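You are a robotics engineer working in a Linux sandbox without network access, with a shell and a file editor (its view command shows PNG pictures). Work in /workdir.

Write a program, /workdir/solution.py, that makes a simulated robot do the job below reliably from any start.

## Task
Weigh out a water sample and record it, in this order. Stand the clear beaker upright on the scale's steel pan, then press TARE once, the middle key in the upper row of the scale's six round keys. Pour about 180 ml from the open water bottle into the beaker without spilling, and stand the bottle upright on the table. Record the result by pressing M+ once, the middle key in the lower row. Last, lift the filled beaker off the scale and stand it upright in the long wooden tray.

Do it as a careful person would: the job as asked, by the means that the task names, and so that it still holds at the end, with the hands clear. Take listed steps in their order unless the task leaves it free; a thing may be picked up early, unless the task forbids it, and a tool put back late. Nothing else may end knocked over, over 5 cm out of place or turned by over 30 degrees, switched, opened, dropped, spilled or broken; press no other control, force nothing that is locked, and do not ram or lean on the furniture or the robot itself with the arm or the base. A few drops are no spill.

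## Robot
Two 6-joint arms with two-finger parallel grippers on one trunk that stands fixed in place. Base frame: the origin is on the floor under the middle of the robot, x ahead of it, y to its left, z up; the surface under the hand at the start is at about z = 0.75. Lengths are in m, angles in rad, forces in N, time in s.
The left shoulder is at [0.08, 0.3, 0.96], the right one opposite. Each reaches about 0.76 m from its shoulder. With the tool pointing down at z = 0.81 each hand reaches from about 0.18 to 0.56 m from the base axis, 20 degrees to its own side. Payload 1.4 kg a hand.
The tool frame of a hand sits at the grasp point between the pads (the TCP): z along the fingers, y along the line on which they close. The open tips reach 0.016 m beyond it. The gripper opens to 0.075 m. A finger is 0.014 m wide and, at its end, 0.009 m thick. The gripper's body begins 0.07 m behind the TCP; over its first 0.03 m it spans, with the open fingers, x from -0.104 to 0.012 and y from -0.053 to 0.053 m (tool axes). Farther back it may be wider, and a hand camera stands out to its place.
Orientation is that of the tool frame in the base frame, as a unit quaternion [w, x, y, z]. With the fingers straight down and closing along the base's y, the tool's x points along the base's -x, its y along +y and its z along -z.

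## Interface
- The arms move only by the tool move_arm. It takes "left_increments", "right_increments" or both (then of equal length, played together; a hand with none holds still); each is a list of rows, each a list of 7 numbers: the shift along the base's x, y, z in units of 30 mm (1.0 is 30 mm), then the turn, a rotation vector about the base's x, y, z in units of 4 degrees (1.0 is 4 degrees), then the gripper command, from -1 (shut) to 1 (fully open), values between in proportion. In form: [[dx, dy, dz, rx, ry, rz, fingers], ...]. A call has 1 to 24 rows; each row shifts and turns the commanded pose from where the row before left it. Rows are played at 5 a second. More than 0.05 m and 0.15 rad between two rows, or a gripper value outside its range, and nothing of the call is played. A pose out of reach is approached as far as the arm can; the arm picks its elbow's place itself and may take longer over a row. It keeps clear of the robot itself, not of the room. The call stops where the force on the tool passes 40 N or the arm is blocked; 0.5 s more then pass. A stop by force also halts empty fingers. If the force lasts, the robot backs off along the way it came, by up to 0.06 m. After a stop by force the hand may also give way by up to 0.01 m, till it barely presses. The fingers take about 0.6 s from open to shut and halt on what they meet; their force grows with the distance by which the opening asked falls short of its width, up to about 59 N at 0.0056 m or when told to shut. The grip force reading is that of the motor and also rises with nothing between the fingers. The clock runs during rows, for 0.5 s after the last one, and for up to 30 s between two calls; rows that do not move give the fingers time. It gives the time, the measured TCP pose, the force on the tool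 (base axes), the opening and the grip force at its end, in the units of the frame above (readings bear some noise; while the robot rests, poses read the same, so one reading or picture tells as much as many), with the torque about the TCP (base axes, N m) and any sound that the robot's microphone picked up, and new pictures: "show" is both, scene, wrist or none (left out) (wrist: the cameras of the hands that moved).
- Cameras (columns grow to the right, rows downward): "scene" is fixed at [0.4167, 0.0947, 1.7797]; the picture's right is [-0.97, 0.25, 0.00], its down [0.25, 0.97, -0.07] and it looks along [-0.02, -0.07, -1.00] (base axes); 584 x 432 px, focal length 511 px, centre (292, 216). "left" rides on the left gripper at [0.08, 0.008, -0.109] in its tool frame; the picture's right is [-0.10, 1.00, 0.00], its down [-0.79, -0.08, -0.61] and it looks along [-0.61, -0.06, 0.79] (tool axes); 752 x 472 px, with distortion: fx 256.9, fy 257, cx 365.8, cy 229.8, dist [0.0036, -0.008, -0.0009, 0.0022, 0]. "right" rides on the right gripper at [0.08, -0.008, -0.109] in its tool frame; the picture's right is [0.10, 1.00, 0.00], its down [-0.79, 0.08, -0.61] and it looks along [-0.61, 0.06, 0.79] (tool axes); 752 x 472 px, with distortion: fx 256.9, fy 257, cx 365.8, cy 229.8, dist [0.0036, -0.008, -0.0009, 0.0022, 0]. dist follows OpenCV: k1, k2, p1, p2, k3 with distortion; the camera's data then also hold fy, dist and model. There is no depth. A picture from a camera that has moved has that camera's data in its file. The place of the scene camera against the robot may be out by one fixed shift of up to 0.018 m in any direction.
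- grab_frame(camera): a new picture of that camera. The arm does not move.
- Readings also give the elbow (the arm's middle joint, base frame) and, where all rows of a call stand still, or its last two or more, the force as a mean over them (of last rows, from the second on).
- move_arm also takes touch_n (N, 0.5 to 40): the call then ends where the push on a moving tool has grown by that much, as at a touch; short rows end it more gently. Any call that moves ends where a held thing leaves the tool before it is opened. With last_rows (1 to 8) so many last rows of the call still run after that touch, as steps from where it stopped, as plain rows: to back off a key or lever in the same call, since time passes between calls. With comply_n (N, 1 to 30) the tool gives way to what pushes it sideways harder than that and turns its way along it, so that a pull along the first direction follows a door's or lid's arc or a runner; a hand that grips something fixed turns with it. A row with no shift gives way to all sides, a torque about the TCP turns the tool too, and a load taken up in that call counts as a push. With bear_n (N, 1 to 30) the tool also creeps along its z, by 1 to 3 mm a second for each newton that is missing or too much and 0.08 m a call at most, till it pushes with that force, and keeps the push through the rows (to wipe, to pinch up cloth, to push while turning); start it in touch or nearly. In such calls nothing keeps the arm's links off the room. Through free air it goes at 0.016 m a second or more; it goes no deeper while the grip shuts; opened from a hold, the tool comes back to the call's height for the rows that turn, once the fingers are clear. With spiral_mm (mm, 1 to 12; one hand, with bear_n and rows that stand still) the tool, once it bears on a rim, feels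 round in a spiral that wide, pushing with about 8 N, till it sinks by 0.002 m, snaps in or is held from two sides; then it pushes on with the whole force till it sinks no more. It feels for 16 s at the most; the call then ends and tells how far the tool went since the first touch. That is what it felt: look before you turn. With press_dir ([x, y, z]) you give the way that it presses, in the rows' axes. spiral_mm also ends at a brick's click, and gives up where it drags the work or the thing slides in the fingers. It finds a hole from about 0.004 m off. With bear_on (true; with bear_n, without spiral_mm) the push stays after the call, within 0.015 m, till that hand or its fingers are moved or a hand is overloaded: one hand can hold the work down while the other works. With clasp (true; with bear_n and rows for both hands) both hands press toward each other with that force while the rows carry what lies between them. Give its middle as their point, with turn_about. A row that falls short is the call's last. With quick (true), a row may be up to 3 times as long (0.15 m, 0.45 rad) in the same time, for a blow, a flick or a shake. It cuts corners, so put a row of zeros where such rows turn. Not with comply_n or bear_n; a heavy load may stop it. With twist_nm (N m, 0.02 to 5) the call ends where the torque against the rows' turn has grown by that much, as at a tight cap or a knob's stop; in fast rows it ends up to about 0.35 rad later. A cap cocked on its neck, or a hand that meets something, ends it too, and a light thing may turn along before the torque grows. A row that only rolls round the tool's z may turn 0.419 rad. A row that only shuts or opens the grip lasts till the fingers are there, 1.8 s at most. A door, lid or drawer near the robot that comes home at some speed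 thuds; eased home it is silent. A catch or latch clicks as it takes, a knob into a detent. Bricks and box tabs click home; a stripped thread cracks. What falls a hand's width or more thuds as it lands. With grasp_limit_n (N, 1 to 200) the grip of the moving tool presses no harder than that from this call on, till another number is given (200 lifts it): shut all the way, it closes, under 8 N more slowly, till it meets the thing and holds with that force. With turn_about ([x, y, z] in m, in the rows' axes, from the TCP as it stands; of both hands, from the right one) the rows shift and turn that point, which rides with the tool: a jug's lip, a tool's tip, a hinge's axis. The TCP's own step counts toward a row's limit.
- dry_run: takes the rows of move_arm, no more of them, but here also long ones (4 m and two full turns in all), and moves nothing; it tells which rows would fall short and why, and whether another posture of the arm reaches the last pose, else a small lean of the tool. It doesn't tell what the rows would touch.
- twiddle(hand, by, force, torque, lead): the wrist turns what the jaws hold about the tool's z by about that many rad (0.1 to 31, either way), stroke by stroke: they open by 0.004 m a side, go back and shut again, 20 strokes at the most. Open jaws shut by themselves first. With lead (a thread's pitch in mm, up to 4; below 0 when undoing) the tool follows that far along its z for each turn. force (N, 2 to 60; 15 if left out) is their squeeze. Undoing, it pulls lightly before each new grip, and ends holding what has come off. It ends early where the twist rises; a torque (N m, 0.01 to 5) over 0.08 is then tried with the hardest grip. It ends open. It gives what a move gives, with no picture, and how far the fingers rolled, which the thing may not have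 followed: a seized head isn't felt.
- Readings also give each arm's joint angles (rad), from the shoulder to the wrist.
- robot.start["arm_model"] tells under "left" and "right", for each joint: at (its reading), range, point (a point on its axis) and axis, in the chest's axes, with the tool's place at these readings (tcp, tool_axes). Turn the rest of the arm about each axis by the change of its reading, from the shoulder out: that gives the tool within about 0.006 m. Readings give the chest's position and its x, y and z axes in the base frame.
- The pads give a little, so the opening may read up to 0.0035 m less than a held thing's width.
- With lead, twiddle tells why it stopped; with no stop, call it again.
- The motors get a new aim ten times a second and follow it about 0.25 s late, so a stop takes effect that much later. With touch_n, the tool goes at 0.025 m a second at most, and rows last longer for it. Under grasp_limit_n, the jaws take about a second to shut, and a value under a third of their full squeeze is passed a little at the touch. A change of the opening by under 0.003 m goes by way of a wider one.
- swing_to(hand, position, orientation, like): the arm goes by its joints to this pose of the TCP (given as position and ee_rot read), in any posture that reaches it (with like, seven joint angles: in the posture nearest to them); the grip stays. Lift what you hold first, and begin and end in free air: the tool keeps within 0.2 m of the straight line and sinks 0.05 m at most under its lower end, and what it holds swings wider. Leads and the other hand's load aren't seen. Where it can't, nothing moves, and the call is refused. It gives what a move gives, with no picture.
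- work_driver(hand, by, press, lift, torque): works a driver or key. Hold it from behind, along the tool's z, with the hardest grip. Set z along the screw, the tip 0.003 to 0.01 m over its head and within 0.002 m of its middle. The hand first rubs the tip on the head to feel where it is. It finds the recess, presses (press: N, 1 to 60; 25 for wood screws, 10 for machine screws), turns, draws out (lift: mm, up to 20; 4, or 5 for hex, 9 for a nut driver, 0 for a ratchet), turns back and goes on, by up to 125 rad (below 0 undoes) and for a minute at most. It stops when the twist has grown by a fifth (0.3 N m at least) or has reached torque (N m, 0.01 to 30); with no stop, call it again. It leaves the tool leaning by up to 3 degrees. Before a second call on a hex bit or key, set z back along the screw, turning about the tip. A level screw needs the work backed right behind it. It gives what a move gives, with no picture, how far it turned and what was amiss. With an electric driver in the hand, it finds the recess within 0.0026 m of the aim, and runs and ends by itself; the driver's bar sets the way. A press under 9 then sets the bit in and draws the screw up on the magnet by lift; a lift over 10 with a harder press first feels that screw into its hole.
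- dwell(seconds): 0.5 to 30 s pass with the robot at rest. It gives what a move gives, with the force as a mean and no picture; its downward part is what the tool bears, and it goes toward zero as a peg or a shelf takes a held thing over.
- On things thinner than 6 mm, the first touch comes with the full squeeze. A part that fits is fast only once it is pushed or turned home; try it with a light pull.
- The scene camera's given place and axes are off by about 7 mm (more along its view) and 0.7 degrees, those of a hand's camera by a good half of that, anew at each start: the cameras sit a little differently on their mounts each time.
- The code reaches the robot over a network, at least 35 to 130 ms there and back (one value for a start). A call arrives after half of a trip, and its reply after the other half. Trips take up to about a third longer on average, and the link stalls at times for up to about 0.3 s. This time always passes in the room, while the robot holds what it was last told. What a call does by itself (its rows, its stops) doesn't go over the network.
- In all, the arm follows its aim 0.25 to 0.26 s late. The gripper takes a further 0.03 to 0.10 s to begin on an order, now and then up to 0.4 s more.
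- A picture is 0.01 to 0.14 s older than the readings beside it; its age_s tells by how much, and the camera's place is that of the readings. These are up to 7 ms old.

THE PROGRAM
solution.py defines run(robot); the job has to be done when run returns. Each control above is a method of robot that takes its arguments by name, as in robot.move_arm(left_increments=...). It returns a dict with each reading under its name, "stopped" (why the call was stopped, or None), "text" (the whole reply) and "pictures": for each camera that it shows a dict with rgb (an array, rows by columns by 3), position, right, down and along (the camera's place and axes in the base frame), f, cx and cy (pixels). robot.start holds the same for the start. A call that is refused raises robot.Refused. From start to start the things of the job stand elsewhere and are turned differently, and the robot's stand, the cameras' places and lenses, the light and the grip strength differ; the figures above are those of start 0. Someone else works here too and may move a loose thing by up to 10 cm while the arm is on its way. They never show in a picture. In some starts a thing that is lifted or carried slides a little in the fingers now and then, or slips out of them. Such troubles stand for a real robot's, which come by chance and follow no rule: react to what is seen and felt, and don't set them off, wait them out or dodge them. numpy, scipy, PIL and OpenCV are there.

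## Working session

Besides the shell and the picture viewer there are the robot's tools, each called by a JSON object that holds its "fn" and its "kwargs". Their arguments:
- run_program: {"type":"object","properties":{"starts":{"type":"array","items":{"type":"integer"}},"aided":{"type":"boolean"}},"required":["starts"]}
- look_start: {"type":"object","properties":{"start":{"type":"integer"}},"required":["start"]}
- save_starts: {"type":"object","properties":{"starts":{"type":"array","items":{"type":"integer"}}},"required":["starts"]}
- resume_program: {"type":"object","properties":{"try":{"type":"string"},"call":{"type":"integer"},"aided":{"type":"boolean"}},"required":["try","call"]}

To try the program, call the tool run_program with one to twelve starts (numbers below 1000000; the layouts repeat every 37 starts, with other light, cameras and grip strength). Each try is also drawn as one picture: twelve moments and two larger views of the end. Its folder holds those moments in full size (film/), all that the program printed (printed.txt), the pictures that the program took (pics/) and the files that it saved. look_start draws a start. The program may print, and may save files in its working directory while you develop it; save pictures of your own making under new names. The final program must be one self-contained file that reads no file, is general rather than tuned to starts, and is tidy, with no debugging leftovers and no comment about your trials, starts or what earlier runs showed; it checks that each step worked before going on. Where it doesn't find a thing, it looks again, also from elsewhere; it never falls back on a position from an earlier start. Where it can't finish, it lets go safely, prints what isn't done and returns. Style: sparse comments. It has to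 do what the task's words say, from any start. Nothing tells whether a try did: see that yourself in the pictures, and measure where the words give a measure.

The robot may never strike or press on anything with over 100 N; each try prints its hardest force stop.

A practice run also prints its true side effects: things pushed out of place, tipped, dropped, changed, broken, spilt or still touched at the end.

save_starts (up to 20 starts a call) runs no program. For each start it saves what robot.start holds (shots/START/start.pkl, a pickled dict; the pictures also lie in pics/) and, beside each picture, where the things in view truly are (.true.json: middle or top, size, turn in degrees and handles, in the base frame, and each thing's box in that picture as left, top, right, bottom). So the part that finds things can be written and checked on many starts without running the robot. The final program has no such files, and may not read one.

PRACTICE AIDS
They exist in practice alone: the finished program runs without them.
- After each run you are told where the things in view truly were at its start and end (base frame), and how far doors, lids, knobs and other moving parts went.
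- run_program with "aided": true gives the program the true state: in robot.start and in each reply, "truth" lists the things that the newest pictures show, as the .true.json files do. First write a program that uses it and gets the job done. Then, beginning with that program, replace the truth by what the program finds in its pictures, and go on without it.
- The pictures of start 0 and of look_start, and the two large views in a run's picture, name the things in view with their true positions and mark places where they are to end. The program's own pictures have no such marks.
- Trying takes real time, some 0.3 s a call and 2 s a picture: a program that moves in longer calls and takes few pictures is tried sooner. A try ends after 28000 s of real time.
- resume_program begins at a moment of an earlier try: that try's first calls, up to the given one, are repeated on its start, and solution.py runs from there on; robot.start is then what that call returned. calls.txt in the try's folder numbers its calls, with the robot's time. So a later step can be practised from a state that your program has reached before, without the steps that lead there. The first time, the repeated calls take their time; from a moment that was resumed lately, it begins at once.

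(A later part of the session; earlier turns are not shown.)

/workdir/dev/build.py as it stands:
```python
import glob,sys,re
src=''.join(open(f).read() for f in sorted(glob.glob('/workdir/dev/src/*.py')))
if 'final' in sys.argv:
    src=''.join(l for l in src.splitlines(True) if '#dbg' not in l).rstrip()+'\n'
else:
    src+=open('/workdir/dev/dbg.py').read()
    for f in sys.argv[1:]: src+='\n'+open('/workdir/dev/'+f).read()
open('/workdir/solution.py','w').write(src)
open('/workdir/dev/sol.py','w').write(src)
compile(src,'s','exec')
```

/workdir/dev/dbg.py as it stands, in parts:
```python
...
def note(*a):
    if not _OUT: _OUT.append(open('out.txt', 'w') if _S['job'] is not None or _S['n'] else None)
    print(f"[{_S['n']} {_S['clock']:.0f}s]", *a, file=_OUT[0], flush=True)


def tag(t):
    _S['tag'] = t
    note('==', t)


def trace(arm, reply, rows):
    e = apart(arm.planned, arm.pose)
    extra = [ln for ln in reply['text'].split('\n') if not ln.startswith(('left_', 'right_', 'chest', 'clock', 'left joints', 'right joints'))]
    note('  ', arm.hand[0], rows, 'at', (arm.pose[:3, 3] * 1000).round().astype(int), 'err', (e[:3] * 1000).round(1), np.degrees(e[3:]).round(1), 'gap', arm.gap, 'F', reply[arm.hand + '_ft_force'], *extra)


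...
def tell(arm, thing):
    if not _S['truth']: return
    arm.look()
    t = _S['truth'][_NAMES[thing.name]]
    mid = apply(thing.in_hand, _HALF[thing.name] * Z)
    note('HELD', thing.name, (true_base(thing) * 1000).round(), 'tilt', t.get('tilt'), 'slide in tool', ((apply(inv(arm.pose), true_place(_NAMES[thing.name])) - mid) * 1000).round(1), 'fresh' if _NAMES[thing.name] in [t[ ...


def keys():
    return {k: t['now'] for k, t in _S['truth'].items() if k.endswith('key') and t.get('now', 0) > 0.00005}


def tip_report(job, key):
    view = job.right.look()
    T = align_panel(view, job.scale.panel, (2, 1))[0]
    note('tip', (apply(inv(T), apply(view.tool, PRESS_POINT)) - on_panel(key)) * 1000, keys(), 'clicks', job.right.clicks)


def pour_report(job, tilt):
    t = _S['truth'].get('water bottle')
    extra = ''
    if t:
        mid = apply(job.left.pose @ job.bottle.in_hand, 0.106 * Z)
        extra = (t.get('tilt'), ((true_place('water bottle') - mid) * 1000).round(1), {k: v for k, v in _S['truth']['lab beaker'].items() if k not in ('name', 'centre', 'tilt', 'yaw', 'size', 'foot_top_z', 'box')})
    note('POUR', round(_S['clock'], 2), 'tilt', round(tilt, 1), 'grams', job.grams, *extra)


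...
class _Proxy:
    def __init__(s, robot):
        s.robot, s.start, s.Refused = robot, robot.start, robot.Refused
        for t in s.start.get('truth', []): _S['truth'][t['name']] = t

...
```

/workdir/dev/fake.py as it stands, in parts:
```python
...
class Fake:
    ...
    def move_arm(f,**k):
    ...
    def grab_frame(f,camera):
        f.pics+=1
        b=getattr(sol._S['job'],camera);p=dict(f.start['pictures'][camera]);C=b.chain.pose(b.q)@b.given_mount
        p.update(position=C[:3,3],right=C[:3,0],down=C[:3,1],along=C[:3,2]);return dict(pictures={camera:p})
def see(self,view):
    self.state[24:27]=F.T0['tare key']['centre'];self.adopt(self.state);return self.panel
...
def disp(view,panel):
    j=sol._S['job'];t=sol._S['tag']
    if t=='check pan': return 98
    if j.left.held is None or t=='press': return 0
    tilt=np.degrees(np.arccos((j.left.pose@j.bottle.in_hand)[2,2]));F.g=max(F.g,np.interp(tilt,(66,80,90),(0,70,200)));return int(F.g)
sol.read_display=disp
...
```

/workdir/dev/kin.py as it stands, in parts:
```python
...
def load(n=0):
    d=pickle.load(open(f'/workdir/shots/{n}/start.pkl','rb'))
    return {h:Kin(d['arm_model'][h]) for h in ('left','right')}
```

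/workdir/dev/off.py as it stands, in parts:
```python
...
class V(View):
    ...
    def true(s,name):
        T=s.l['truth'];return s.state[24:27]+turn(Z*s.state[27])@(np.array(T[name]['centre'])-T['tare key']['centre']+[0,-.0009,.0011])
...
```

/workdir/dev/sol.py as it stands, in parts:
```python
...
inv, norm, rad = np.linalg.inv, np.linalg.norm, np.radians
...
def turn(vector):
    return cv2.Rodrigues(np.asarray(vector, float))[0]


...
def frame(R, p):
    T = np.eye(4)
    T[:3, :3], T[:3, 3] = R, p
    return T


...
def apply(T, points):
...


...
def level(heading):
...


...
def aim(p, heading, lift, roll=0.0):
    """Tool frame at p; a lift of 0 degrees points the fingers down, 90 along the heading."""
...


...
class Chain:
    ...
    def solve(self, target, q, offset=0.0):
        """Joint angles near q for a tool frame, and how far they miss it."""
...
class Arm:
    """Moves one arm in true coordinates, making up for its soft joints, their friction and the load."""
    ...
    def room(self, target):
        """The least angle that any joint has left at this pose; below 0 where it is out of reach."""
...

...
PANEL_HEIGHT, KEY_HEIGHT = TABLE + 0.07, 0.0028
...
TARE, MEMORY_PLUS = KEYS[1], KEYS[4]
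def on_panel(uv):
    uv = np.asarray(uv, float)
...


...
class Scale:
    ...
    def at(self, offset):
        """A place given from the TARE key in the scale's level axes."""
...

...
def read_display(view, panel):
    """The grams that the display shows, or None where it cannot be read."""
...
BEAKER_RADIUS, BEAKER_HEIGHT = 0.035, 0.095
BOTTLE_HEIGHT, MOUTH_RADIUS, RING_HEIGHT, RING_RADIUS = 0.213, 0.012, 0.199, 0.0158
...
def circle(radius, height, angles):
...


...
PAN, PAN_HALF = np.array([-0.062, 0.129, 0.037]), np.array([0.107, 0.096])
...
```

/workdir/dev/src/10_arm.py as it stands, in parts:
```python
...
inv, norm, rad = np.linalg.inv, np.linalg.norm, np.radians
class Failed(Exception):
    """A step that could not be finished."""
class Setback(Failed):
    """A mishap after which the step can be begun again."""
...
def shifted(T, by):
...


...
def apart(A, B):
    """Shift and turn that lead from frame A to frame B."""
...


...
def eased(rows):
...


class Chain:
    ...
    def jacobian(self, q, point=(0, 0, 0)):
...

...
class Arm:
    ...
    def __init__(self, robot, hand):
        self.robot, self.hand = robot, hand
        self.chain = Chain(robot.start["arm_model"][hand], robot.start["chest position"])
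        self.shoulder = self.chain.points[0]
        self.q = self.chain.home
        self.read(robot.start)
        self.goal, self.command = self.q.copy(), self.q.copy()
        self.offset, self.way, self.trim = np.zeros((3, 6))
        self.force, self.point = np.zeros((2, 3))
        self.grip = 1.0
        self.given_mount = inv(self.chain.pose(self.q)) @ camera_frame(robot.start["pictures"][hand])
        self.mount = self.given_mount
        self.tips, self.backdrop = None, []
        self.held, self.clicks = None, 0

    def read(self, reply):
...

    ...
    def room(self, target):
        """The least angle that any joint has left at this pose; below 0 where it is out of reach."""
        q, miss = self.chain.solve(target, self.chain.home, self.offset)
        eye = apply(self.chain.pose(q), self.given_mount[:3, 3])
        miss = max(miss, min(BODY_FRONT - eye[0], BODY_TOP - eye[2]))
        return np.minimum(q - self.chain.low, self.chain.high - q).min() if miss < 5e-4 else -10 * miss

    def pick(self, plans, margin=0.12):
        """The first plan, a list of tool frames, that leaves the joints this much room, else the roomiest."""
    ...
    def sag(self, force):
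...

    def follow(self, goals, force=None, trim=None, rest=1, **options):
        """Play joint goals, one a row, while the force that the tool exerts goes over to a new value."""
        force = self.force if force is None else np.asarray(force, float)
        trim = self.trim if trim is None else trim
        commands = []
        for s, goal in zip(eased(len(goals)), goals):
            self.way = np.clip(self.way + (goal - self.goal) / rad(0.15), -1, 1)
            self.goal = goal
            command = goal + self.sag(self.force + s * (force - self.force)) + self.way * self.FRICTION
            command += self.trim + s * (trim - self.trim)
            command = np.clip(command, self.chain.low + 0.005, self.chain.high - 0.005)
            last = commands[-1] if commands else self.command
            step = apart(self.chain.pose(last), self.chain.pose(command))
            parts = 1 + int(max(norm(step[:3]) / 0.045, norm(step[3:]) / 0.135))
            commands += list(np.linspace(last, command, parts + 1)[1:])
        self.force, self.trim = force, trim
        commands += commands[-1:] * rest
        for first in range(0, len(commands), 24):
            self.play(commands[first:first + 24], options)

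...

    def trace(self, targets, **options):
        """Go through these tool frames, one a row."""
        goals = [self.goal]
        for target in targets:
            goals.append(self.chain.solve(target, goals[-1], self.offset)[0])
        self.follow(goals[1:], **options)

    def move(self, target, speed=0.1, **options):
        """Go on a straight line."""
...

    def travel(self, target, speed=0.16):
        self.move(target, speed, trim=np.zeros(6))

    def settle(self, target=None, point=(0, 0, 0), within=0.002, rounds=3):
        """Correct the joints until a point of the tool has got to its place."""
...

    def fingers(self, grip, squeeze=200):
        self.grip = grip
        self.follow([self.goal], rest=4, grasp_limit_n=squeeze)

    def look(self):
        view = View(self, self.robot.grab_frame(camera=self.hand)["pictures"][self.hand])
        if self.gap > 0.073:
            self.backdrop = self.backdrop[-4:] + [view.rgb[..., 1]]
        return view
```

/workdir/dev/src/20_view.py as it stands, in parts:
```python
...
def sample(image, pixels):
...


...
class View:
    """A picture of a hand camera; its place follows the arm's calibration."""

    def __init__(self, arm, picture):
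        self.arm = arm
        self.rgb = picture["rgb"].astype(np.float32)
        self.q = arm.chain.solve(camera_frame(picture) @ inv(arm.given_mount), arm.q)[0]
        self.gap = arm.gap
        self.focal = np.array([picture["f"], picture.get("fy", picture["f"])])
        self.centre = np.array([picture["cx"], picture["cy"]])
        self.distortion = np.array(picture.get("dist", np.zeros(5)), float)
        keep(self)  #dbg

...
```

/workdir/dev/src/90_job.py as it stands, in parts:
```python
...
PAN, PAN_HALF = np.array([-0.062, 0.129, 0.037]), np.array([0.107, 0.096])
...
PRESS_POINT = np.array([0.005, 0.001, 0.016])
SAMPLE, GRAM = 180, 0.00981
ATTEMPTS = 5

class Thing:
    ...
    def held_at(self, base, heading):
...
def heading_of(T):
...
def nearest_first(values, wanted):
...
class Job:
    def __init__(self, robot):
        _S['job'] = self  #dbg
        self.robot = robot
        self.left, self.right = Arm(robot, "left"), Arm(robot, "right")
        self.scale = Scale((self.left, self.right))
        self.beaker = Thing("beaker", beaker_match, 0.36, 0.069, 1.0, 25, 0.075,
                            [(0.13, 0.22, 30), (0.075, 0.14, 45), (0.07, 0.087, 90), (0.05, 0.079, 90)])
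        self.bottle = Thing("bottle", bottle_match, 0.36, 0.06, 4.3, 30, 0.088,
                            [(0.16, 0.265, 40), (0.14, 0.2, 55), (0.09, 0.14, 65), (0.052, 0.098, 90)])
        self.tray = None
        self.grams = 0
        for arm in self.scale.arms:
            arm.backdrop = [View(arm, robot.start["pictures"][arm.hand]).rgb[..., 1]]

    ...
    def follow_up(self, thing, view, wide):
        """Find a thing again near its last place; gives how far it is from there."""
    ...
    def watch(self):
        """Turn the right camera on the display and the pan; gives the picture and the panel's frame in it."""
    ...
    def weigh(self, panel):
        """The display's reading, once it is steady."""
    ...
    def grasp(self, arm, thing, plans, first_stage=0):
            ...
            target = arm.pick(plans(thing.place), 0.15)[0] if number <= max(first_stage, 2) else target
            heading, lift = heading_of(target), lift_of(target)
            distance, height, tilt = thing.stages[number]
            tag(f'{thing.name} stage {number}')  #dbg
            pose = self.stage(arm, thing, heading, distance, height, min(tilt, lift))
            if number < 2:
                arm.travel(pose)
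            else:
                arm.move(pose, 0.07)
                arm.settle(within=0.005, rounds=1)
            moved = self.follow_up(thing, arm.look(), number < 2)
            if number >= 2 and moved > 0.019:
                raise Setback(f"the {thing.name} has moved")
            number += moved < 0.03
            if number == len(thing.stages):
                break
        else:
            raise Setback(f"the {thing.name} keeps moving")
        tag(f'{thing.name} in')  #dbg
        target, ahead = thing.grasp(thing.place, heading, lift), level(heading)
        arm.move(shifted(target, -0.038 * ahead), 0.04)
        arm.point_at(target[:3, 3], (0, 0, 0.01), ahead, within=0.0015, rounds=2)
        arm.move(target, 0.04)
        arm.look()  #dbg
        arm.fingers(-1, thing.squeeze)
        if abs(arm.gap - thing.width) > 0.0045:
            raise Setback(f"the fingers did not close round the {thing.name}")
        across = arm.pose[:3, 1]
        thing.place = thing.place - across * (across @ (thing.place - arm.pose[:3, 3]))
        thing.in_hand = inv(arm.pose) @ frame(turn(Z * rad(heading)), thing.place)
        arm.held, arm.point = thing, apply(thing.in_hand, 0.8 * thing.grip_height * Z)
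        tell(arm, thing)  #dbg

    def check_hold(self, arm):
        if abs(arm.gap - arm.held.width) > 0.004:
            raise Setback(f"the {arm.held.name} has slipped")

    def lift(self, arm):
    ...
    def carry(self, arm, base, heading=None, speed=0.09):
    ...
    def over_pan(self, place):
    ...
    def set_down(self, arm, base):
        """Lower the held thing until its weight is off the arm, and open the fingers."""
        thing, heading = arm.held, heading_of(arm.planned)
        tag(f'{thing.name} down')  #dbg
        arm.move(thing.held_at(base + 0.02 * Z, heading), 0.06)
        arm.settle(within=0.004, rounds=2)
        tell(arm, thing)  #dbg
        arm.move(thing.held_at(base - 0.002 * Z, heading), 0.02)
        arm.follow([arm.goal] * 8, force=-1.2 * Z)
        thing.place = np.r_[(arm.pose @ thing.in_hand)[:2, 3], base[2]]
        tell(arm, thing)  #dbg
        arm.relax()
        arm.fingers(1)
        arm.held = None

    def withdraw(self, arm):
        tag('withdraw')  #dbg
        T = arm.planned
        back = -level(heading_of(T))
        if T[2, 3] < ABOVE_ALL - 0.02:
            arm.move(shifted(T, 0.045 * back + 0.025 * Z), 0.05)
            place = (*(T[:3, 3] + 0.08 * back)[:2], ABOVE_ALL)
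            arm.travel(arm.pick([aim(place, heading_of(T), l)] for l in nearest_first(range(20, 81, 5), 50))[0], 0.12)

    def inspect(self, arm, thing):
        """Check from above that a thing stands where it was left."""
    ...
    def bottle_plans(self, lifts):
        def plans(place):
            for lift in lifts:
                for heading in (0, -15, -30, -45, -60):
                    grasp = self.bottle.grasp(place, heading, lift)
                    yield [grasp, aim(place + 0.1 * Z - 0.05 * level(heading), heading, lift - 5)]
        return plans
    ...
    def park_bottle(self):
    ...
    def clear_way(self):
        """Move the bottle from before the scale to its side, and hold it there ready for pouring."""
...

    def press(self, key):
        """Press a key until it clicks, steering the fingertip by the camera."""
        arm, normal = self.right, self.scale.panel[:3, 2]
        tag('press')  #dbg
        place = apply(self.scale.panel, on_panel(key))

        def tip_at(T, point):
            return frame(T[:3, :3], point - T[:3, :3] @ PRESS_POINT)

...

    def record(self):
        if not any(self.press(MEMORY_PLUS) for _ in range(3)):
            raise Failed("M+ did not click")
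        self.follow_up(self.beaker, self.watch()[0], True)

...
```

```bash
cd /workdir/dev; cat > t52.py <<'EOF'
from sol import *
import pickle
class Rb: pass
rb=Rb();rb.start=pickle.load(open('../shots/0/start.pkl','rb'))
L=Arm(rb,'left');c=L.chain
# retained volume against tilt
g=np.stack(np.meshgrid(np.arange(-.032,.032,.001),np.arange(-.032,.032,.001),np.arange(.002,.213,.001)),-1).reshape(-1,3)
prof=np.interp(g[:,2],(0,.136,.186,.213),(.0315,.0315,.0125,.011));g=g[np.hypot(g[:,0],g[:,1])<prof]
print('total',len(g)/1000,'fill',(g[:,2]<.136).sum()/1000)
print([(t,int((((g-[0,-.011,.213])@turn(X*rad(t)).T)[:,2]<0).sum()/1000)) for t in range(55,100,3)])
def hand(gap=.06):
    P=[]
    for s in(-1,1):
        V=np.array([(.006,s*(gap/2+.003),.016),(-.006,s*(gap/2+.003),.016),(.012,s*(gap/2+.016),-.07),(-.104,s*(gap/2+.016),-.07),(-.104,s*gap/2,-.07)])
        w=np.random.default_rng(0).dirichlet([.2]*5,1500);P.append(w@V)
    P.append(np.stack(np.meshgrid(np.linspace(-.104,.012,20),np.linspace(-.053,.053,20),[-.07,-.085,-.1]),-1).reshape(-1,3))
    return np.concatenate(P)
H=hand()
a=np.linspace(0,6.3,40);B=np.concatenate([circle(np.interp(h,(0,.136,.186,.196,.199,.213),(.032,.032,.0135,.0135,.0158,.0135)),h,a) for h in np.linspace(0,.213,60)])
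def pose(base,tilt,axis,spin,lift,over):
    R=turn(level(axis)*rad(tilt))@turn(Z*rad(axis))
    lip=base+(BEAKER_HEIGHT+over)*Z+.012*level(axis+90)
    F=frame(R,lip-R@[0,-MOUTH_RADIUS,BOTTLE_HEIGHT])
    return F,F@aim(.003*level(-spin)+.088*Z,-spin,lift)
def clear(P,base,pan):
    d=P-base;r=np.hypot(d[:,0],d[:,1]);b=np.hypot(np.maximum(r-.039,0),np.maximum(d[:,2]-.095,0)).min()
    e=np.abs(P-pan)[:,:2]-PAN_HALF;p=norm(np.c_[np.maximum(e,0),np.maximum(P[:,2]-pan[2],0)],axis=1).min()
    return round(b*1000),round(p*1000)
for sx,sy in((.538,.151),(.638,.201)):
  pan=np.array([sx,sy+.026,.857]);base=pan+[-.04,-.035,0]
  for axis,spin in((0,0),(0,30),(15,35),(30,35),(15,45)):
    print(sx,sy,'axis',axis,'spin',spin)
    for tilt in(0,45,60,68,75,90):
        over=np.interp(tilt,(0,45,60,70,80),(.15,.09,.05,.035,.028))
        F,T=pose(base,tilt,axis,spin,78,over);q,m=c.solve(T,c.home)
        if tilt in (0,60,68,90): print('   ',tilt,np.degrees(q).round(),round(m,3),'room',round(L.room(T),2),'hand',clear(apply(T,H),base,pan),'bottle',clear(apply(F,B),base,pan))
EOF
python t52.py
```

```text
total 512.635 fill 418.75
[(55, 505), (58, 504), (61, 501), (64, 495), (67, 486), (70, 473), (73, 455), (76, 427), (79, 383), (82, 320), (85, 251), (88, 181), (91, 114), (94, 56), (97, 19)]
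0.538 0.151 axis 0 spin 0
    0 [ 25.   5. 136. -37. 114.   6.] 0.0 room 0.69 hand (16, 111) bottle (0, 32)
    60 [ 19.  17. 145. -65. 119. -57.] 0.0 room 0.4 hand (5, 48) bottle (19, 46)
    68 [ 19.  19. 145. -69. 120. -66.] 0.0 room 0.33 hand (3, 49) bottle (18, 59)
    90 [ 19.  18. 145. -74. 121. -90.] 0.0 room 0.25 hand (9, 82) bottle (25, 103)
0.538 0.151 axis 0 spin 30
    0 [ 11.   4. 137. -38.  71.  -4.] 0.0 room 0.67 hand (16, 111) bottle (0, 32)
    60 [ 11.   3. 132. -13.  96. -58.] 0.0 room 0.76 hand (27, 56) bottle (19, 46)
    68 [ 13.   4. 131. -12. 101. -64.] 0.0 room 0.77 hand (27, 59) bottle (18, 59)
    90 [ 18.   4. 127.  -8. 117. -80.] 0.0 room 0.66 hand (31, 97) bottle (25, 103)
0.538 0.151 axis 15 spin 35
    0 [ 16.   2. 139. -39.  86.  -1.] 0.0 room 0.62 hand (16, 111) bottle (0, 32)
    60 [ 17.   1. 130.  -2. 110. -46.] 0.0 room 0.79 hand (30, 56) bottle (19, 43)
    68 [ 19.   2. 128.   2. 116. -51.] 0.0 room 0.82 hand (30, 60) bottle (18, 57)
    90 [ 24.   6. 119.  14. 131. -62.] 0.0 room 0.81 hand (35, 97) bottle (25, 103)
0.538 0.151 axis 30 spin 35
    0 [ 24.   2. 139. -38. 109.   4.] 0.0 room 0.63 hand (16, 111) bottle (0, 32)
    60 [ 25.   2. 126.   9. 127. -28.] 0.0 room 0.85 hand (30, 56) bottle (19, 39)
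    68 [ 26.   4. 123.  15. 131. -31.] 0.0 room 0.82 hand (30, 60) bottle (18, 53)
    90 [ 29.  12. 108.  37. 143. -36.] 0.0 room 0.62 hand (35, 97) bottle (25, 103)
0.538 0.151 axis 15 spin 45
    0 [ 11.   3. 138. -38.  72.  -4.] 0.0 room 0.65 hand (16, 111) bottle (0, 32)
    60 [ 14.   2. 123.  11. 101. -48.] 0.0 room 0.91 hand (37, 57) bottle (19, 43)
    68 [ 16.   3. 120.  15. 107. -52.] 0.0 room 0.96 hand (37, 61) bottle (18, 57)
    90 [ 22.   9. 109.  31. 126. -59.] 0.0 room 0.92 hand (43, 98) bottle (25, 103)
0.638 0.201 axis 0 spin 0
    0 [ 12.  20. 116. -34. 102.   3.] 0.0 room 0.94 hand (16, 111) bottle (0, 32)
    60 [  7.  30. 123. -57. 108. -59.] 0.0 room 0.54 hand (5, 48) bottle (19, 46)
    68 [  7.  31. 123. -60. 108. -67.] 0.0 room 0.49 hand (3, 49) bottle (18, 59)
    90 [  7.  31. 123. -64. 109. -90.] 0.0 room 0.42 hand (9, 82) bottle (25, 103)
0.638 0.201 axis 0 spin 30
    0 [  1.  22. 113. -32.  62.  -7.] 0.0 room 0.98 hand (16, 111) bottle (0, 32)
    60 [  2.  22. 108.  -8.  88. -63.] 0.0 room 0.95 hand (27, 56) bottle (19, 46)
    68 [  3.  22. 108.  -8.  93. -70.] 0.0 room 0.84 hand (27, 59) bottle (18, 59)
    90 [  7.  21. 106.  -6. 108. -86.] 0.0 room 0.55 hand (31, 97) bottle (25, 103)
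0.638 0.201 axis 15 spin 35
    0 [  5.  20. 117. -35.  75.  -3.] 0.0 room 0.93 hand (16, 111) bottle (0, 32)
    60 [  6.  19. 109.  -1. 101. -53.] 0.0 room 1.13 hand (30, 56) bottle (19, 43)
    68 [  7.  20. 107.   2. 107. -58.] 0.0 room 1.04 hand (30, 60) bottle (18, 57)
    90 [ 12.  22. 100.  10. 123. -72.] 0.0 room 0.8 hand (35, 97) bottle (25, 103)
0.638 0.201 axis 30 spin 35
    0 [ 11.  18. 120. -36.  96.   1.] 0.0 room 0.91 hand (16, 111) bottle (0, 32)
    60 [ 12.  18. 109.   5. 118. -39.] 0.0 room 1.06 hand (30, 56) bottle (19, 39)
    68 [ 13.  20. 106.  10. 122. -43.] 0.0 room 0.97 hand (30, 60) bottle (18, 53)
    90 [ 16.  25.  93.  27. 136. -53.] 0.0 room 0.73 hand (35, 97) bottle (25, 103)
0.638 0.201 axis 15 spin 45
    0 [  1.  21. 115. -32.  62.  -6.] 0.0 room 0.97 hand (16, 111) bottle (0, 32)
    60 [  4.  21. 100.  14.  94. -56.] 0.0 room 1.09 hand (37, 57) bottle (19, 43)
    68 [  5.  22.  98.  17. 100. -60.] 0.0 room 1.02 hand (37, 61) bottle (18, 57)
    90 [ 11.  25.  88.  29. 119. -70.] 0.0 room 0.84 hand (43, 98) bottle (25, 103)
```

```bash
cd /workdir; python - <<'EOF'
import json,glob
t=json.load(open(glob.glob('/workdir/shots/0/pics/*scene*.true.json')[0]))
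for x in t['things']:
    if x['name'] in('tare key','lab beaker','water bottle','wooden weight tray','bench scale'): print(x)
print([x['name'] for x in t['things']]); print([k for k in t])
EOF
cat runs/010_start0/printed.txt | tail -5; head -c 600 runs/010_start0/calls.txt
```

```text
{'name': 'lab beaker', 'centre': [0.518, -0.06, 0.797], 'size': [0.075, 0.071, 0.095], 'yaw': 116.0, 'tilt': 0, 'foot_top_z': [0.75, 0.845], 'box': [202, 168, 244, 210]}
{'name': 'tare key', 'centre': [0.65, 0.047, 0.821], 'handles': [[0.65, 0.046, 0.822]], 'moves': 'slides', 'axis': [0.0, 0.63, -0.78], 'now': -0.0, 'shut_open': [0.0, 0.001]}
{'name': 'water bottle', 'centre': [0.397, 0.014, 0.856], 'size': [0.064, 0.064, 0.213], 'yaw': 96.0, 'tilt': 0, 'foot_top_z': [0.75, 0.963], 'box': [277, 189, 313, 228]}
{'name': 'wooden weight tray', 'centre': [0.54, -0.21, 0.758], 'size': [0.3, 0.125, 0.016], 'yaw': 0.0, 'tilt': 0, 'foot_top_z': [0.75, 0.766], 'box': [118, 76, 277, 172]}
{'name': 'bench scale', 'centre': [0.588, 0.151, 0.802], 'size': [0.233, 0.289, 0.104], 'yaw': 0.0, 'tilt': 0, 'foot_top_z': [0.75, 0.854], 'box': [141, 218, 290, 393]}
['lab beaker', 'weighing surface', 'tare key', 'water bottle', 'work table', 'memory plus key', 'weight tray', 'steel weighing bowl', 'scale power switch', 'wooden weight tray', 'steel scale pan', 'bench scale', 'ballast tub', 'nut', 'nut', 'soup spoon']
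['time_s', 'things']
Stopped because the bottle is not where it was. Not done: pour the sample and stand the bottle on the table; press M+; stand the beaker in the tray
1 2.1 s move_arm
2 4.1 s move_arm
3 6.9 s move_arm
4 7.0 s grab_frame
5 9.6 s move_arm
6 9.7 s grab_frame
7 12.7 s move_arm
8 12.7 s grab_frame
9 16.2 s move_arm
10 16.3 s grab_frame
11 19.2 s move_arm
12 19.3 s grab_frame
13 23.0 s move_arm
14 23.0 s grab_frame
15 25.8 s move_arm
16 25.8 s grab_frame
17 28.5 s move_arm
18 28.6 s grab_frame
19 31.2 s move_arm
20 31.3 s grab_frame
21 63.7 s move_arm
22 63.7 s grab_frame
23 67.0 s move_arm
24 67.1 s grab_frame
25 70.9 s move_arm
26 71.0 s grab_frame
27 73.6 s move_arm
28 73.7 s grab_frame
29 76.1 s move_arm
30 77.1 s move_arm
31 78.0 s move_arm
```

```bash
cd /workdir/dev/src; python - <<'EOF'
import re
s=open('10_arm.py').read()
def rep(a,b):
    global s
    assert s.count(a)==1,a
    s=s.replace(a,b)
rep("        self.offset, self.way, self.trim = np.zeros((3, 6))\n","        self.offset, self.way = np.zeros((2, 6))\n")
rep('''        return np.minimum(q - self.chain.low, self.chain.high - q).min() if miss < 5e-4 else -10 * miss
''','''        left = np.minimum(q - self.chain.low, self.chain.high - q) * [1, 1, 0.3, 1, 1, 1]
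        return left.min() if miss < 5e-4 else -10 * miss
''')
rep('''"""The least angle that any joint has left at this pose; below 0 where it is out of reach."""''','''"""The least angle that a joint has left at this pose, sparing the elbow most; below 0 out of reach."""''')
a=s.index("    def follow(self");b=s.index("    def trace(self")
s=s[:a]+'''    def follow(self, goals, force=None, rest=1, **options):
        """Play joint goals, one a row, while the force that the tool exerts goes over to a new value."""
        force = self.force if force is None else np.asarray(force, float)
        commands = []
        for s, goal in zip(eased(len(goals)), goals):
            self.way = np.clip(self.way + (goal - self.goal) / rad(0.15), -1, 1)
            self.goal = goal
            command = goal + self.sag(self.force + s * (force - self.force)) + self.way * self.FRICTION
            command = np.clip(command, self.chain.low + 0.005, self.chain.high - 0.005)
            last = commands[-1] if commands else self.command
            step = apart(self.chain.pose(last), self.chain.pose(command))
            parts = 1 + int(max(norm(step[:3]) / 0.045, norm(step[3:]) / 0.135))
            commands += list(np.linspace(last, command, parts + 1)[1:])
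        self.force = force
        commands += commands[-1:] * rest
        for first in range(0, len(commands), 24):
            self.play(commands[first:first + 24], options)

    def play(self, commands, options):
        poses = [self.chain.pose(q) for q in [self.command] + commands]
        units = np.repeat([0.03, rad(4)], 3)
        rows = [(apart(A, B) / units).tolist() + [self.grip] for A, B in zip(poses, poses[1:])]
        reply = self.robot.move_arm(**{self.hand + "_increments": rows}, **options)
        self.read(reply)
        self.command = commands[-1]
        self.clicks += sum(line.count("click") for line in reply["text"].splitlines() if "heard" in line)
        trace(self, reply, len(rows))  #dbg
        if reply["stopped"]:
            self.goal, self.command, self.way = self.q - self.sag(self.force), self.q.copy(), np.zeros(6)
            raise Setback(f"the {self.hand} arm was stopped ({reply['stopped']})")
        if "out of reach" in reply["text"] and norm(apart(self.planned, self.pose)[:3]) > 0.015:
            self.goal, self.way = self.q.copy(), np.zeros(6)
            self.command = self.q + self.sag(self.force)
            raise Setback(f"the {self.hand} arm fell short")

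'''+s[b:]
a=s.index("    def travel(self");b=s.index("    def fingers(self")
s=s[:a]+'''    def travel(self, target):
        self.move(target, 0.16)

    def shift(self, by, speed, **options):
        self.move(shifted(self.planned, by), speed, **options)

    def point_at(self, place, point, along, within, rounds=2):
        """Use the wrist, the finest part of the arm, to bring a point of the tool onto a line through a place."""
        across = np.eye(3) - np.outer(along, along)
        for _ in range(rounds):
            error = across @ (place - apply(self.pose, point))
            if norm(error) < within:
                break
            J = across @ self.chain.jacobian(self.q + self.offset, point)[:3] * [0, 0, 0, 1, 1, 0]
            step = J.T @ np.linalg.solve(J @ J.T + 3e-3 * np.eye(3), error)
            self.follow([self.goal + np.clip(step, -0.06, 0.06)])

    def relax(self):
        """Stop pushing and stay where the arm has got to."""
        self.goal, self.way = self.q.copy(), np.zeros(6)
        self.follow([self.goal] * 3, force=np.zeros(3))

'''+s[b:]
rep('''        view = View(self, self.robot.grab_frame(camera=self.hand)["pictures"][self.hand])
''','''        view = View(self, self.robot.grab_frame(camera=self.hand))
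''')
open('10_arm.py','w').write(s)

s=open('20_view.py').read()
rep('''    def __init__(self, arm, picture):
        self.arm = arm
''','''    def __init__(self, arm, reply):
        picture = reply["pictures"][arm.hand]
        self.arm, self.time = arm, reply["clock"] - picture.get("age_s", 0)
''')
open('20_view.py','w').write(s)

s=open('90_job.py').read()
rep('View(arm, robot.start["pictures"][arm.hand])','View(arm, robot.start)')
rep('''                arm.move(pose, 0.07)
                arm.settle(within=0.005, rounds=1)
''','''                arm.move(pose, 0.07)
''')
rep('''        arm.point_at(target[:3, 3], (0, 0, 0.01), ahead, within=0.0015, rounds=2)
        arm.move(target, 0.04)
''','''        arm.point_at(apply(target, 0.01 * Z), 0.01 * Z, ahead, 0.002)
        arm.shift(ahead * (ahead @ (target[:3, 3] - arm.pose[:3, 3])), 0.04)
''')
rep("if abs(arm.gap - thing.width) > 0.0045:","if abs(arm.gap - thing.width) > 0.0052:")
rep("if abs(arm.gap - arm.held.width) > 0.004:","if abs(arm.gap - arm.held.width) > 0.0052:")
rep('''        arm.move(thing.held_at(base + 0.02 * Z, heading), 0.06)
        arm.settle(within=0.004, rounds=2)
''','''        arm.move(thing.held_at(base + 0.02 * Z, heading), 0.06)
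''')
rep('''            arm.move(shifted(T, 0.045 * back + 0.025 * Z), 0.05)
''','''            arm.shift(0.045 * back + 0.025 * Z, 0.05)
''')
rep("arm.travel(arm.pick([aim(place, heading_of(T), l)] for l in nearest_first(range(20, 81, 5), 50))[0], 0.12)","arm.move(arm.pick([aim(place, heading_of(T), l)] for l in nearest_first(range(20, 81, 5), 50))[0], 0.12)")
rep("aim(place + 0.1 * Z - 0.05 * level(heading), heading, lift - 5)]","aim(place + 0.1 * Z - 0.1 * level(heading), heading, lift - 5)]")
a=s.index("    def press(self");b=s.index("    def record(self")
s=s[:a]+'''    def press(self, key, force):
        """Steer the fingertip over a key by the camera and give it one push; tells whether it clicked."""
        arm, normal = self.right, self.scale.panel[:3, 2]
        tag('press')  #dbg
        place = apply(self.scale.panel, on_panel(key))
        turns = [aim(place, self.scale.heading + 70 - 30 * s, 55 + 15 * s, -35 * s) for s in np.linspace(0, 1, 9)]
        T = arm.pick(([shifted(T, gap * normal - T[:3, :3] @ PRESS_POINT) for gap in (0, 0.04)] for T in turns), 0.18)[0]
        clear = shifted(T, 0.07 * normal - 0.02 * T[:3, 2])
        arm.grip, arm.point, arm.clicks = -1, PRESS_POINT, 0
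        arm.travel(clear)
        arm.move(shifted(T, 0.03 * normal))
        for gap in (0.017, 0.011, 0.011, 0.011, 0.011):
            panel = self.scale.see(arm.look())
            if panel is None or arm.clicks:
                break
            off = apply(inv(panel), apply(arm.pose, PRESS_POINT)) - on_panel(key)
            note('tip', off * 1000, keys())  #dbg
            if norm(off[:2]) < 0.0018 and off[2] < 0.015:
                arm.shift((KEY_HEIGHT + 0.0015 - off[2]) * normal, 0.008)
                tip_report(self, key)  #dbg
                if not arm.clicks:
                    arm.shift(-0.002 * normal, 0.008, force=-force * normal)
                    tip_report(self, key)  #dbg
                break
            if abs(off[2] - gap) > 0.003:
                arm.shift((gap - off[2]) * normal, 0.02)
            arm.point_at(apply(panel, on_panel(key)), PRESS_POINT, normal, 0.001)
        arm.shift(0.025 * normal, 0.08, force=np.zeros(3))
        arm.move(clear)
        note('clicks', arm.clicks)  #dbg
        return arm.clicks > 0

    def tare(self):
        for force in PUSHES:
            clicked = self.press(TARE, force)
            if abs(self.weigh(self.watch()[1])) <= 1:
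                return
            if clicked:
                break
        raise Failed("the display did not go to zero")

    def pour_pose(self, tilt):
        """The left tool's frame with the bottle's lip over the beaker and the hand above the bottle."""
        axis = self.scale.heading + POUR_AXIS
        R = turn(level(axis) * rad(tilt)) @ turn(Z * rad(axis))
        over = np.interp(tilt, (45, 60, 70, 80), (0.095, 0.055, 0.04, 0.03))
        lip = self.beaker.place + (BEAKER_HEIGHT + over) * Z + 0.012 * level(axis + 90)
        return frame(R @ turn(Z * rad(-POUR_SPIN)), lip - R @ [0, -MOUTH_RADIUS, BOTTLE_HEIGHT]) @ inv(self.bottle.in_hand)

    def tip(self, tilt, rate):
        start, self.tilt = self.tilt, tilt
        rows = max(1, round(5 * abs(tilt - start) / rate))
        self.left.point = apply(self.bottle.in_hand, (0, 0, 0.072 + 0.025 * (tilt / 90) ** 3))
        self.left.trace([self.pour_pose(start + s * (tilt - start)) for s in eased(rows)], rest=0,
                        force=(self.bottle.weight - self.grams * GRAM) * Z)

    def fill(self, panel):
        """Steer the flow by the display, ever slower, until what is under way completes the sample."""
        last, flow = None, 0.0
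        while self.tilt < 105:
            view = self.right.look()
            reading = read_display(view, panel)
            if reading is None or not -3 < reading - self.grams < 70:
                return
            passed = 1.0 if last is None else view.time - last
            flow, self.grams, last = (reading - self.grams) / passed, reading, view.time
            pour_report(self, self.tilt, flow)  #dbg
            if self.grams + 1.3 * flow >= SAMPLE:
                return
            wanted = np.clip(0.2 * (SAMPLE - self.grams), 4, 16)
            self.tip(self.tilt + (1.5 if self.grams < 2 else np.clip(flow / 25 + 0.05 * (wanted - flow), 0, 1)), 10)

    def pour(self):
        arm, bottle = self.left, self.bottle
        if arm.held is None:
            self.clear_way()
        view, panel = self.watch()
        self.lift(arm)
        self.carry(arm, self.over_pan(bottle.place) + 0.005 * Z, self.scale.heading + POUR_AXIS - POUR_SPIN)
        tag('tilt')  #dbg
        self.follow_up(self.beaker, self.right.look(), False)
        self.beaker.place[2] = self.scale.at(PAN)[2]
        self.tilt = 45
        arm.move(self.pour_pose(45), 0.06)
        tell(arm, bottle)  #dbg
        self.right.look()  #dbg
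        self.tip(62, 8)
        tag('pour')  #dbg
        for _ in range(4):
            self.fill(panel)
            reached = self.tilt
            tag('untilt')  #dbg
            self.tip(reached - 10, 25)
            self.grams = self.weigh(panel)
            note('poured', self.grams)  #dbg
            if self.grams > SAMPLE - 6:
                break
            self.tip(reached - 3, 10)
        self.tip(45, 15)
        bottle.weight -= self.grams * GRAM
        self.beaker.weight += self.grams * GRAM
        self.park_bottle()
        self.withdraw(arm)
        self.inspect(arm, bottle)

'''+s[b:]
rep("if not any(self.press(MEMORY_PLUS) for _ in range(3)):","if not any(self.press(MEMORY_PLUS, force) for force in PUSHES):")
rep("SAMPLE, GRAM = 180, 0.00981\n","PUSHES = (2.5, 4, 6)\nSAMPLE, GRAM = 180, 0.00981\nPOUR_AXIS, POUR_SPIN = 15, 35\n")
rep("        self.grams = 0\n","        self.grams = self.tilt = 0\n")
open('90_job.py','w').write(s)

s=open('../dbg.py').read()
rep("def pour_report(job, tilt):","def pour_report(job, tilt, flow):")
rep("'grams', job.grams, *extra)","'grams', job.grams, 'flow', round(flow, 1), *extra)")
open('../dbg.py','w').write(s)
s=open('../fake.py').read()
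rep("return dict(pictures={camera:p})","return dict(pictures={camera:p},clock=f.calls*1.0)")
rep("np.interp(tilt,(66,80,90),(0,70,200))","np.interp(tilt,(76,80,90),(0,60,280))")
open('../fake.py','w').write(s)
EOF
cd ..; python build.py; python - <<'EOF'
import pickle
s=pickle.load(open('/workdir/shots/0/start.pkl','rb'));print([k for k in s]);print([k for k in s['pictures']['left']])
EOF
python fake.py all 2>&1 | cut -c1-150 | grep -v "^start" | sort | uniq -c | sort -rn | head -40
```

```text
['stopped', 'text', 'clock', 'left_position', 'left_ee_rot', 'left_ft_force', 'left_wrist_torque', 'left_finger_gap', 'left_grip_force', 'left_joint angles', 'left_elbow', 'right_position', 'right_ee_rot', 'right_ft_force', 'right_wrist_torque', 'right_finger_gap', 'right_grip_force', 'right_joint angles', 'right_elbow', 'chest position', 'chest axes', 'pictures', 'arm_model']
['position', 'right', 'down', 'along', 'f', 'cx', 'cy', 'fy', 'dist', 'model', 'age_s', 'rgb']
      6   survey left little room 0.12
      6   bottle stage 1 little room 0.12
      6   bottle stage 0 little room 0.12
      5   beaker stage 1 little room 0.1
      5   beaker stage 0 little room 0.1
      4   survey left little room 0.09
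      4   bottle stage 1 little room 0.09
      4   bottle stage 0 little room 0.09
      3   survey left little room 0.11
      3   bottle stage 1 little room 0.11
      3   bottle stage 0 little room 0.11
      3   bottle in little room 0.1
      2   tray little room 0.1
      2   survey left little room 0.15
      2   survey left little room 0.14
      2   survey left little room 0.13
      2   survey left little room 0.07
      2   press little room 0.15
      2   press little room 0.09
      2   bottle stage 1 little room 0.15
      2   bottle stage 1 little room 0.14
      2   bottle stage 1 little room 0.13
      2   bottle stage 1 little room 0.07
      2   bottle stage 0 little room 0.15
      2   bottle stage 0 little room 0.14
      2   bottle stage 0 little room 0.13
      2   bottle stage 0 little room 0.07
      1 136 82
      1   survey left little room 0.1
      1   survey left little room 0.08
      1   survey left little room 0.05
      1   bottle stage 1 little room 0.1
      1   bottle stage 1 little room 0.08
      1   bottle stage 1 little room 0.05
      1   bottle stage 0 little room 0.1
      1   bottle stage 0 little room 0.08
      1   bottle stage 0 little room 0.05
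```

{"fn": "run_program", "kwargs": {"starts": [0,33,15], "aided": true}}

```text
start 0: the program ran to its end; ended at 7 s after 4 calls; force stops 0; side effects: none; picture: runs/012_start0/film.png
truly, at the start (base frame, m): lab beaker middle [0.518, -0.06, 0.797], turned 116.0 degrees; weighing surface top [0.588, 0.177, 0.857], turned 0.0 degrees; tare key middle [0.65, 0.047, 0.821], slid to -0.0 (shut 0.0, open 0.001); water bottle middle [0.397, 0.014, 0.856], turned 96.0 degrees; work table top [0.807, -0.2, 0.75], turned 0.0 degrees; memory plus key middle [0.645, 0.032, 0.809], slid to -0.0 (shut 0.0, open 0.001); weight tray top [0.54, -0.21, 0.756], turned 0.0 degrees; steel weighing bowl middle [0.45, -0.35, 0.774], turned 0.0 degrees; scale power switch middle [0.47, 0.141, 0.805], turned to 12.0 degrees (shut -12.0, open 12.0); wooden weight tray middle [0.54, -0.21, 0.758], turned 0.0 degrees; steel scale pan middle [0.588, 0.177, 0.851], turned 0.0 degrees; bench scale middle [0.588, 0.151, 0.802], turned 0.0 degrees; ballast tub middle [0.528, -0.512, 0.793], turned 28.0 degrees; nut middle [0.703, -0.337, 0.758], turned 13.0 degrees; nut middle [0.713, -0.351, 0.758], turned 31.0 degrees; soup spoon middle [0.625, -0.55, 0.759], turned 79.0 degrees
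truly, at the end (base frame, m): lab beaker middle [0.518, -0.06, 0.797], turned 116.0 degrees; weighing surface top [0.588, 0.177, 0.857], turned 0.0 degrees; water bottle middle [0.397, 0.014, 0.856], turned 96.0 degrees; work table top [0.807, -0.2, 0.75], turned 0.0 degrees; memory plus key middle [0.645, 0.032, 0.809], slid to -0.0 (shut 0.0, open 0.001); weight tray top [0.54, -0.21, 0.756], turned 0.0 degrees; wooden weight tray middle [0.54, -0.21, 0.758], turned 0.0 degrees; scale power switch middle [0.47, 0.141, 0.805], turned to 12.0 degrees (shut -12.0, open 12.0); steel scale pan middle [0.588, 0.177, 0.851], turned 0.0 degrees; steel weighing bowl middle [0.45, -0.35, 0.774], turned 0.0 degrees; bench scale middle [0.588, 0.151, 0.802], turned 0.0 degrees; pieces key middle [0.627, 0.032, 0.809], slid to -0.0 (shut 0.0, open 0.001); nut middle [0.703, -0.337, 0.758], turned 13.0 degrees; nut middle [0.722, -0.346, 0.766], turned 17.0 degrees; nut middle [0.713, -0.351, 0.758], turned 31.0 degrees; yellow sample dish middle [0.72, -0.34, 0.763], turned 0.0 degrees
truly, parts that move: tare key slides from 0 (shut) to 1 (open) mm: -0 at the start, -0 to -0 on the way, -0 at the end; memory plus key slides from 0 (shut) to 1 (open) mm: -0 at the start, -0 to -0 on the way, -0 at the end; scale power switch turns from -12 (shut) to 12 (open) degrees: 12 at the start, 12 to 12 on the way, 12 at the end; zero key slides from 0 (shut) to 1 (open) mm: -0 at the start, -0 to -0 on the way, -0 at the end; pieces key slides from 0 (shut) to 1 (open) mm: -0 at the start, -0 to -0 on the way, -0 at the end; cal key slides from 0 (shut) to 1 (open) mm: -0 at the start, -0 to -0 on the way, -0 at the end; unit key slides from 0 (shut) to 1 (open) mm: -0 at the start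, -0 to -0 on the way, -0 at the end
 line 1193, in run
    step()
    ~~~~^^
  File "solution.py", line 828, in survey
    views = [self.look_from(self.right, (x, y, ABOVE_ALL), heading, 35)]
             ~~~~~~~~~~~~~~^^^^^^^^^^^^^^^^^^^^^^^^^^^^^^^^^^^^^^^^^^^^
  File "solution.py", line 807, in look_from
    return arm.look()
           ~~~~~~~~^^
  File "solution.py", line 253, in look
    view = View(self, self.robot.grab_frame(camera=self.hand))
  File "solution.py", line 286, in __init__
    self.arm, self.time = arm, reply["clock"] - picture.get("age_s", 0)
                               ~~~~~^^^^^^^^^
KeyError: 'clock'

start 33: the program ran to its end; ended at 7 s after 4 calls; force stops 0; side effects: none; picture: runs/012_start33/film.png
truly, at the start (base frame, m): lab beaker middle [0.722, -0.052, 0.797], turned 17.0 degrees; weighing surface top [0.588, 0.177, 0.857], turned 0.0 degrees; tare key middle [0.65, 0.047, 0.821], slid to -0.0 (shut 0.0, open 0.001); water bottle middle [0.379, -0.084, 0.856], turned -168.0 degrees; work table top [0.807, -0.2, 0.75], turned 0.0 degrees; memory plus key middle [0.645, 0.032, 0.809], slid to -0.0 (shut 0.0, open 0.001); weight tray top [0.599, -0.175, 0.756], turned -90.0 degrees; steel weighing bowl middle [0.45, -0.35, 0.774], turned 0.0 degrees; scale power switch middle [0.47, 0.141, 0.805], turned to 12.0 degrees (shut -12.0, open 12.0); steel scale pan middle [0.588, 0.177, 0.851], turned 0.0 degrees; bench scale middle [0.588, 0.151, 0.802], turned 0.0 degrees; wooden weight tray middle [0.599, -0.175, 0.758], turned -90.0 degrees; ballast tub middle [0.528, -0.512, 0.793], turned 28.0 degrees; nut middle [0.703, -0.337, 0.758], turned 13.0 degrees; nut middle [0.713, -0.351, 0.758],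 turned 31.0 degrees; soup spoon middle [0.625, -0.55, 0.759], turned 79.0 degrees
truly, at the end (base frame, m): lab beaker middle [0.722, -0.052, 0.797], turned 17.0 degrees; weighing surface top [0.588, 0.177, 0.857], turned 0.0 degrees; water bottle middle [0.379, -0.084, 0.856], turned -168.0 degrees; work table top [0.807, -0.2, 0.75], turned 0.0 degrees; weight tray top [0.599, -0.175, 0.756], turned -90.0 degrees; scale power switch middle [0.47, 0.141, 0.805], turned to 12.0 degrees (shut -12.0, open 12.0); steel scale pan middle [0.588, 0.177, 0.851], turned 0.0 degrees; steel weighing bowl middle [0.45, -0.35, 0.774], turned 0.0 degrees; wooden weight tray middle [0.599, -0.175, 0.758], turned -90.0 degrees; bench scale middle [0.588, 0.151, 0.802], turned 0.0 degrees; pieces key middle [0.627, 0.032, 0.809], slid to -0.0 (shut 0.0, open 0.001); nut middle [0.703, -0.337, 0.758], turned 13.0 degrees; ballast tub middle [0.528, -0.512, 0.793], turned 28.0 degrees; nut middle [0.722, -0.346, 0.766], turned 17.0 degrees; nut middle [0.713, -0.351, 0.758], turned 31.0 degrees; yellow sample dish middle [0.72, -0.34, 0.763], turned 0.0 degrees
truly, parts that move: tare key slides from 0 (shut) to 1 (open) mm: -0 at the start, -0 to -0 on the way, -0 at the end; memory plus key slides from 0 (shut) to 1 (open) mm: -0 at the start, -0 to -0 on the way, -0 at the end; scale power switch turns from -12 (shut) to 12 (open) degrees: 12 at the start, 12 to 12 on the way, 12 at the end; zero key slides from 0 (shut) to 1 (open) mm: -0 at the start, -0 to -0 on the way, -0 at the end; pieces key slides from 0 (shut) to 1 (open) mm: -0 at the start, -0 to -0 on the way, -0 at the end; cal key slides from 0 (shut) to 1 (open) mm: -0 at the start, -0 to -0 on the way, -0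 at the end
 line 1193, in run
    step()
    ~~~~^^
  File "solution.py", line 828, in survey
    views = [self.look_from(self.right, (x, y, ABOVE_ALL), heading, 35)]
             ~~~~~~~~~~~~~~^^^^^^^^^^^^^^^^^^^^^^^^^^^^^^^^^^^^^^^^^^^^
  File "solution.py", line 807, in look_from
    return arm.look()
           ~~~~~~~~^^
  File "solution.py", line 253, in look
    view = View(self, self.robot.grab_frame(camera=self.hand))
  File "solution.py", line 286, in __init__
    self.arm, self.time = arm, reply["clock"] - picture.get("age_s", 0)
                               ~~~~~^^^^^^^^^
KeyError: 'clock'

start 15: the program ran to its end; ended at 7 s after 4 calls; force stops 0; side effects: none; picture: runs/012_start15/film.png
truly, at the start (base frame, m): lab beaker middle [0.706, -0.011, 0.797], turned 32.0 degrees; weighing surface top [0.638, 0.227, 0.857], turned 0.0 degrees; tare key middle [0.7, 0.097, 0.821], slid to -0.0 (shut 0.0, open 0.001); water bottle middle [0.435, 0.111, 0.856], turned 76.0 degrees; memory plus key middle [0.695, 0.082, 0.809], slid to -0.0 (shut 0.0, open 0.001); weight tray top [0.59, -0.16, 0.756], turned 0.0 degrees; steel weighing bowl middle [0.5, -0.3, 0.774], turned 0.0 degrees; scale power switch middle [0.52, 0.191, 0.805], turned to 12.0 degrees (shut -12.0, open 12.0); steel scale pan middle [0.638, 0.227, 0.851], turned 0.0 degrees; ballast tub middle [0.578, -0.462, 0.793], turned 28.0 degrees; wooden weight tray middle [0.59, -0.16, 0.758], turned 0.0 degrees; bench scale middle [0.638, 0.201, 0.802], turned 0.0 degrees; soup spoon middle [0.675, -0.5, 0.759], turned 79.0 degrees; zero key middle [0.682, 0.097, 0.821], slid to -0.0 (shut 0.0, open 0.001); pieces key middle [0.677, 0.082, 0.809], slid to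 -0.0 (shut 0.0, open 0.001); nut middle [0.753, -0.287, 0.758], turned 13.0 degrees
truly, at the end (base frame, m): lab beaker middle [0.706, -0.011, 0.797], turned 32.0 degrees; weighing surface top [0.638, 0.227, 0.857], turned 0.0 degrees; water bottle middle [0.435, 0.111, 0.856], turned 76.0 degrees; work table top [0.857, -0.15, 0.75], turned 0.0 degrees; weight tray top [0.59, -0.16, 0.756], turned 0.0 degrees; steel weighing bowl middle [0.5, -0.3, 0.774], turned 0.0 degrees; scale power switch middle [0.52, 0.191, 0.805], turned to 12.0 degrees (shut -12.0, open 12.0); wooden weight tray middle [0.59, -0.16, 0.758], turned 0.0 degrees; steel scale pan middle [0.638, 0.227, 0.851], turned 0.0 degrees; bench scale middle [0.638, 0.201, 0.802], turned 0.0 degrees; ballast tub middle [0.578, -0.462, 0.793], turned 28.0 degrees; nut middle [0.753, -0.287, 0.758], turned 13.0 degrees; nut middle [0.763, -0.301, 0.758], turned 31.0 degrees; nut middle [0.772, -0.296, 0.766], turned 17.0 degrees; yellow sample dish middle [0.77, -0.29, 0.763], turned 0.0 degrees; nut middle [0.772, -0.286, 0.758], turned 51.0 degrees
truly, parts that move: tare key slides from 0 (shut) to 1 (open) mm: -0 at the start, -0 to -0 on the way, -0 at the end; memory plus key slides from 0 (shut) to 1 (open) mm: -0 at the start, -0 to -0 on the way, -0 at the end; scale power switch turns from -12 (shut) to 12 (open) degrees: 12 at the start, 12 to 12 on the way, 12 at the end; zero key slides from 0 (shut) to 1 (open) mm: -0 at the start, -0 to -0 on the way, -0 at the end; pieces key slides from 0 (shut) to 1 (open) mm: -0 at the start, -0 to -0 on the way, -0 at the end; unit key slides from 0 (shut) to 1 (open) mm: -0 at the start, -0 to -0 on the way, -0 at the end
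 line 1193, in run
    step()
    ~~~~^^
  File "solution.py", line 828, in survey
    views = [self.look_from(self.right, (x, y, ABOVE_ALL), heading, 35)]
             ~~~~~~~~~~~~~~^^^^^^^^^^^^^^^^^^^^^^^^^^^^^^^^^^^^^^^^^^^^
  File "solution.py", line 807, in look_from
    return arm.look()
           ~~~~~~~~^^
  File "solution.py", line 253, in look
    view = View(self, self.robot.grab_frame(camera=self.hand))
  File "solution.py", line 286, in __init__
    self.arm, self.time = arm, reply["clock"] - picture.get("age_s", 0)
                               ~~~~~^^^^^^^^^
KeyError: 'clock'
```

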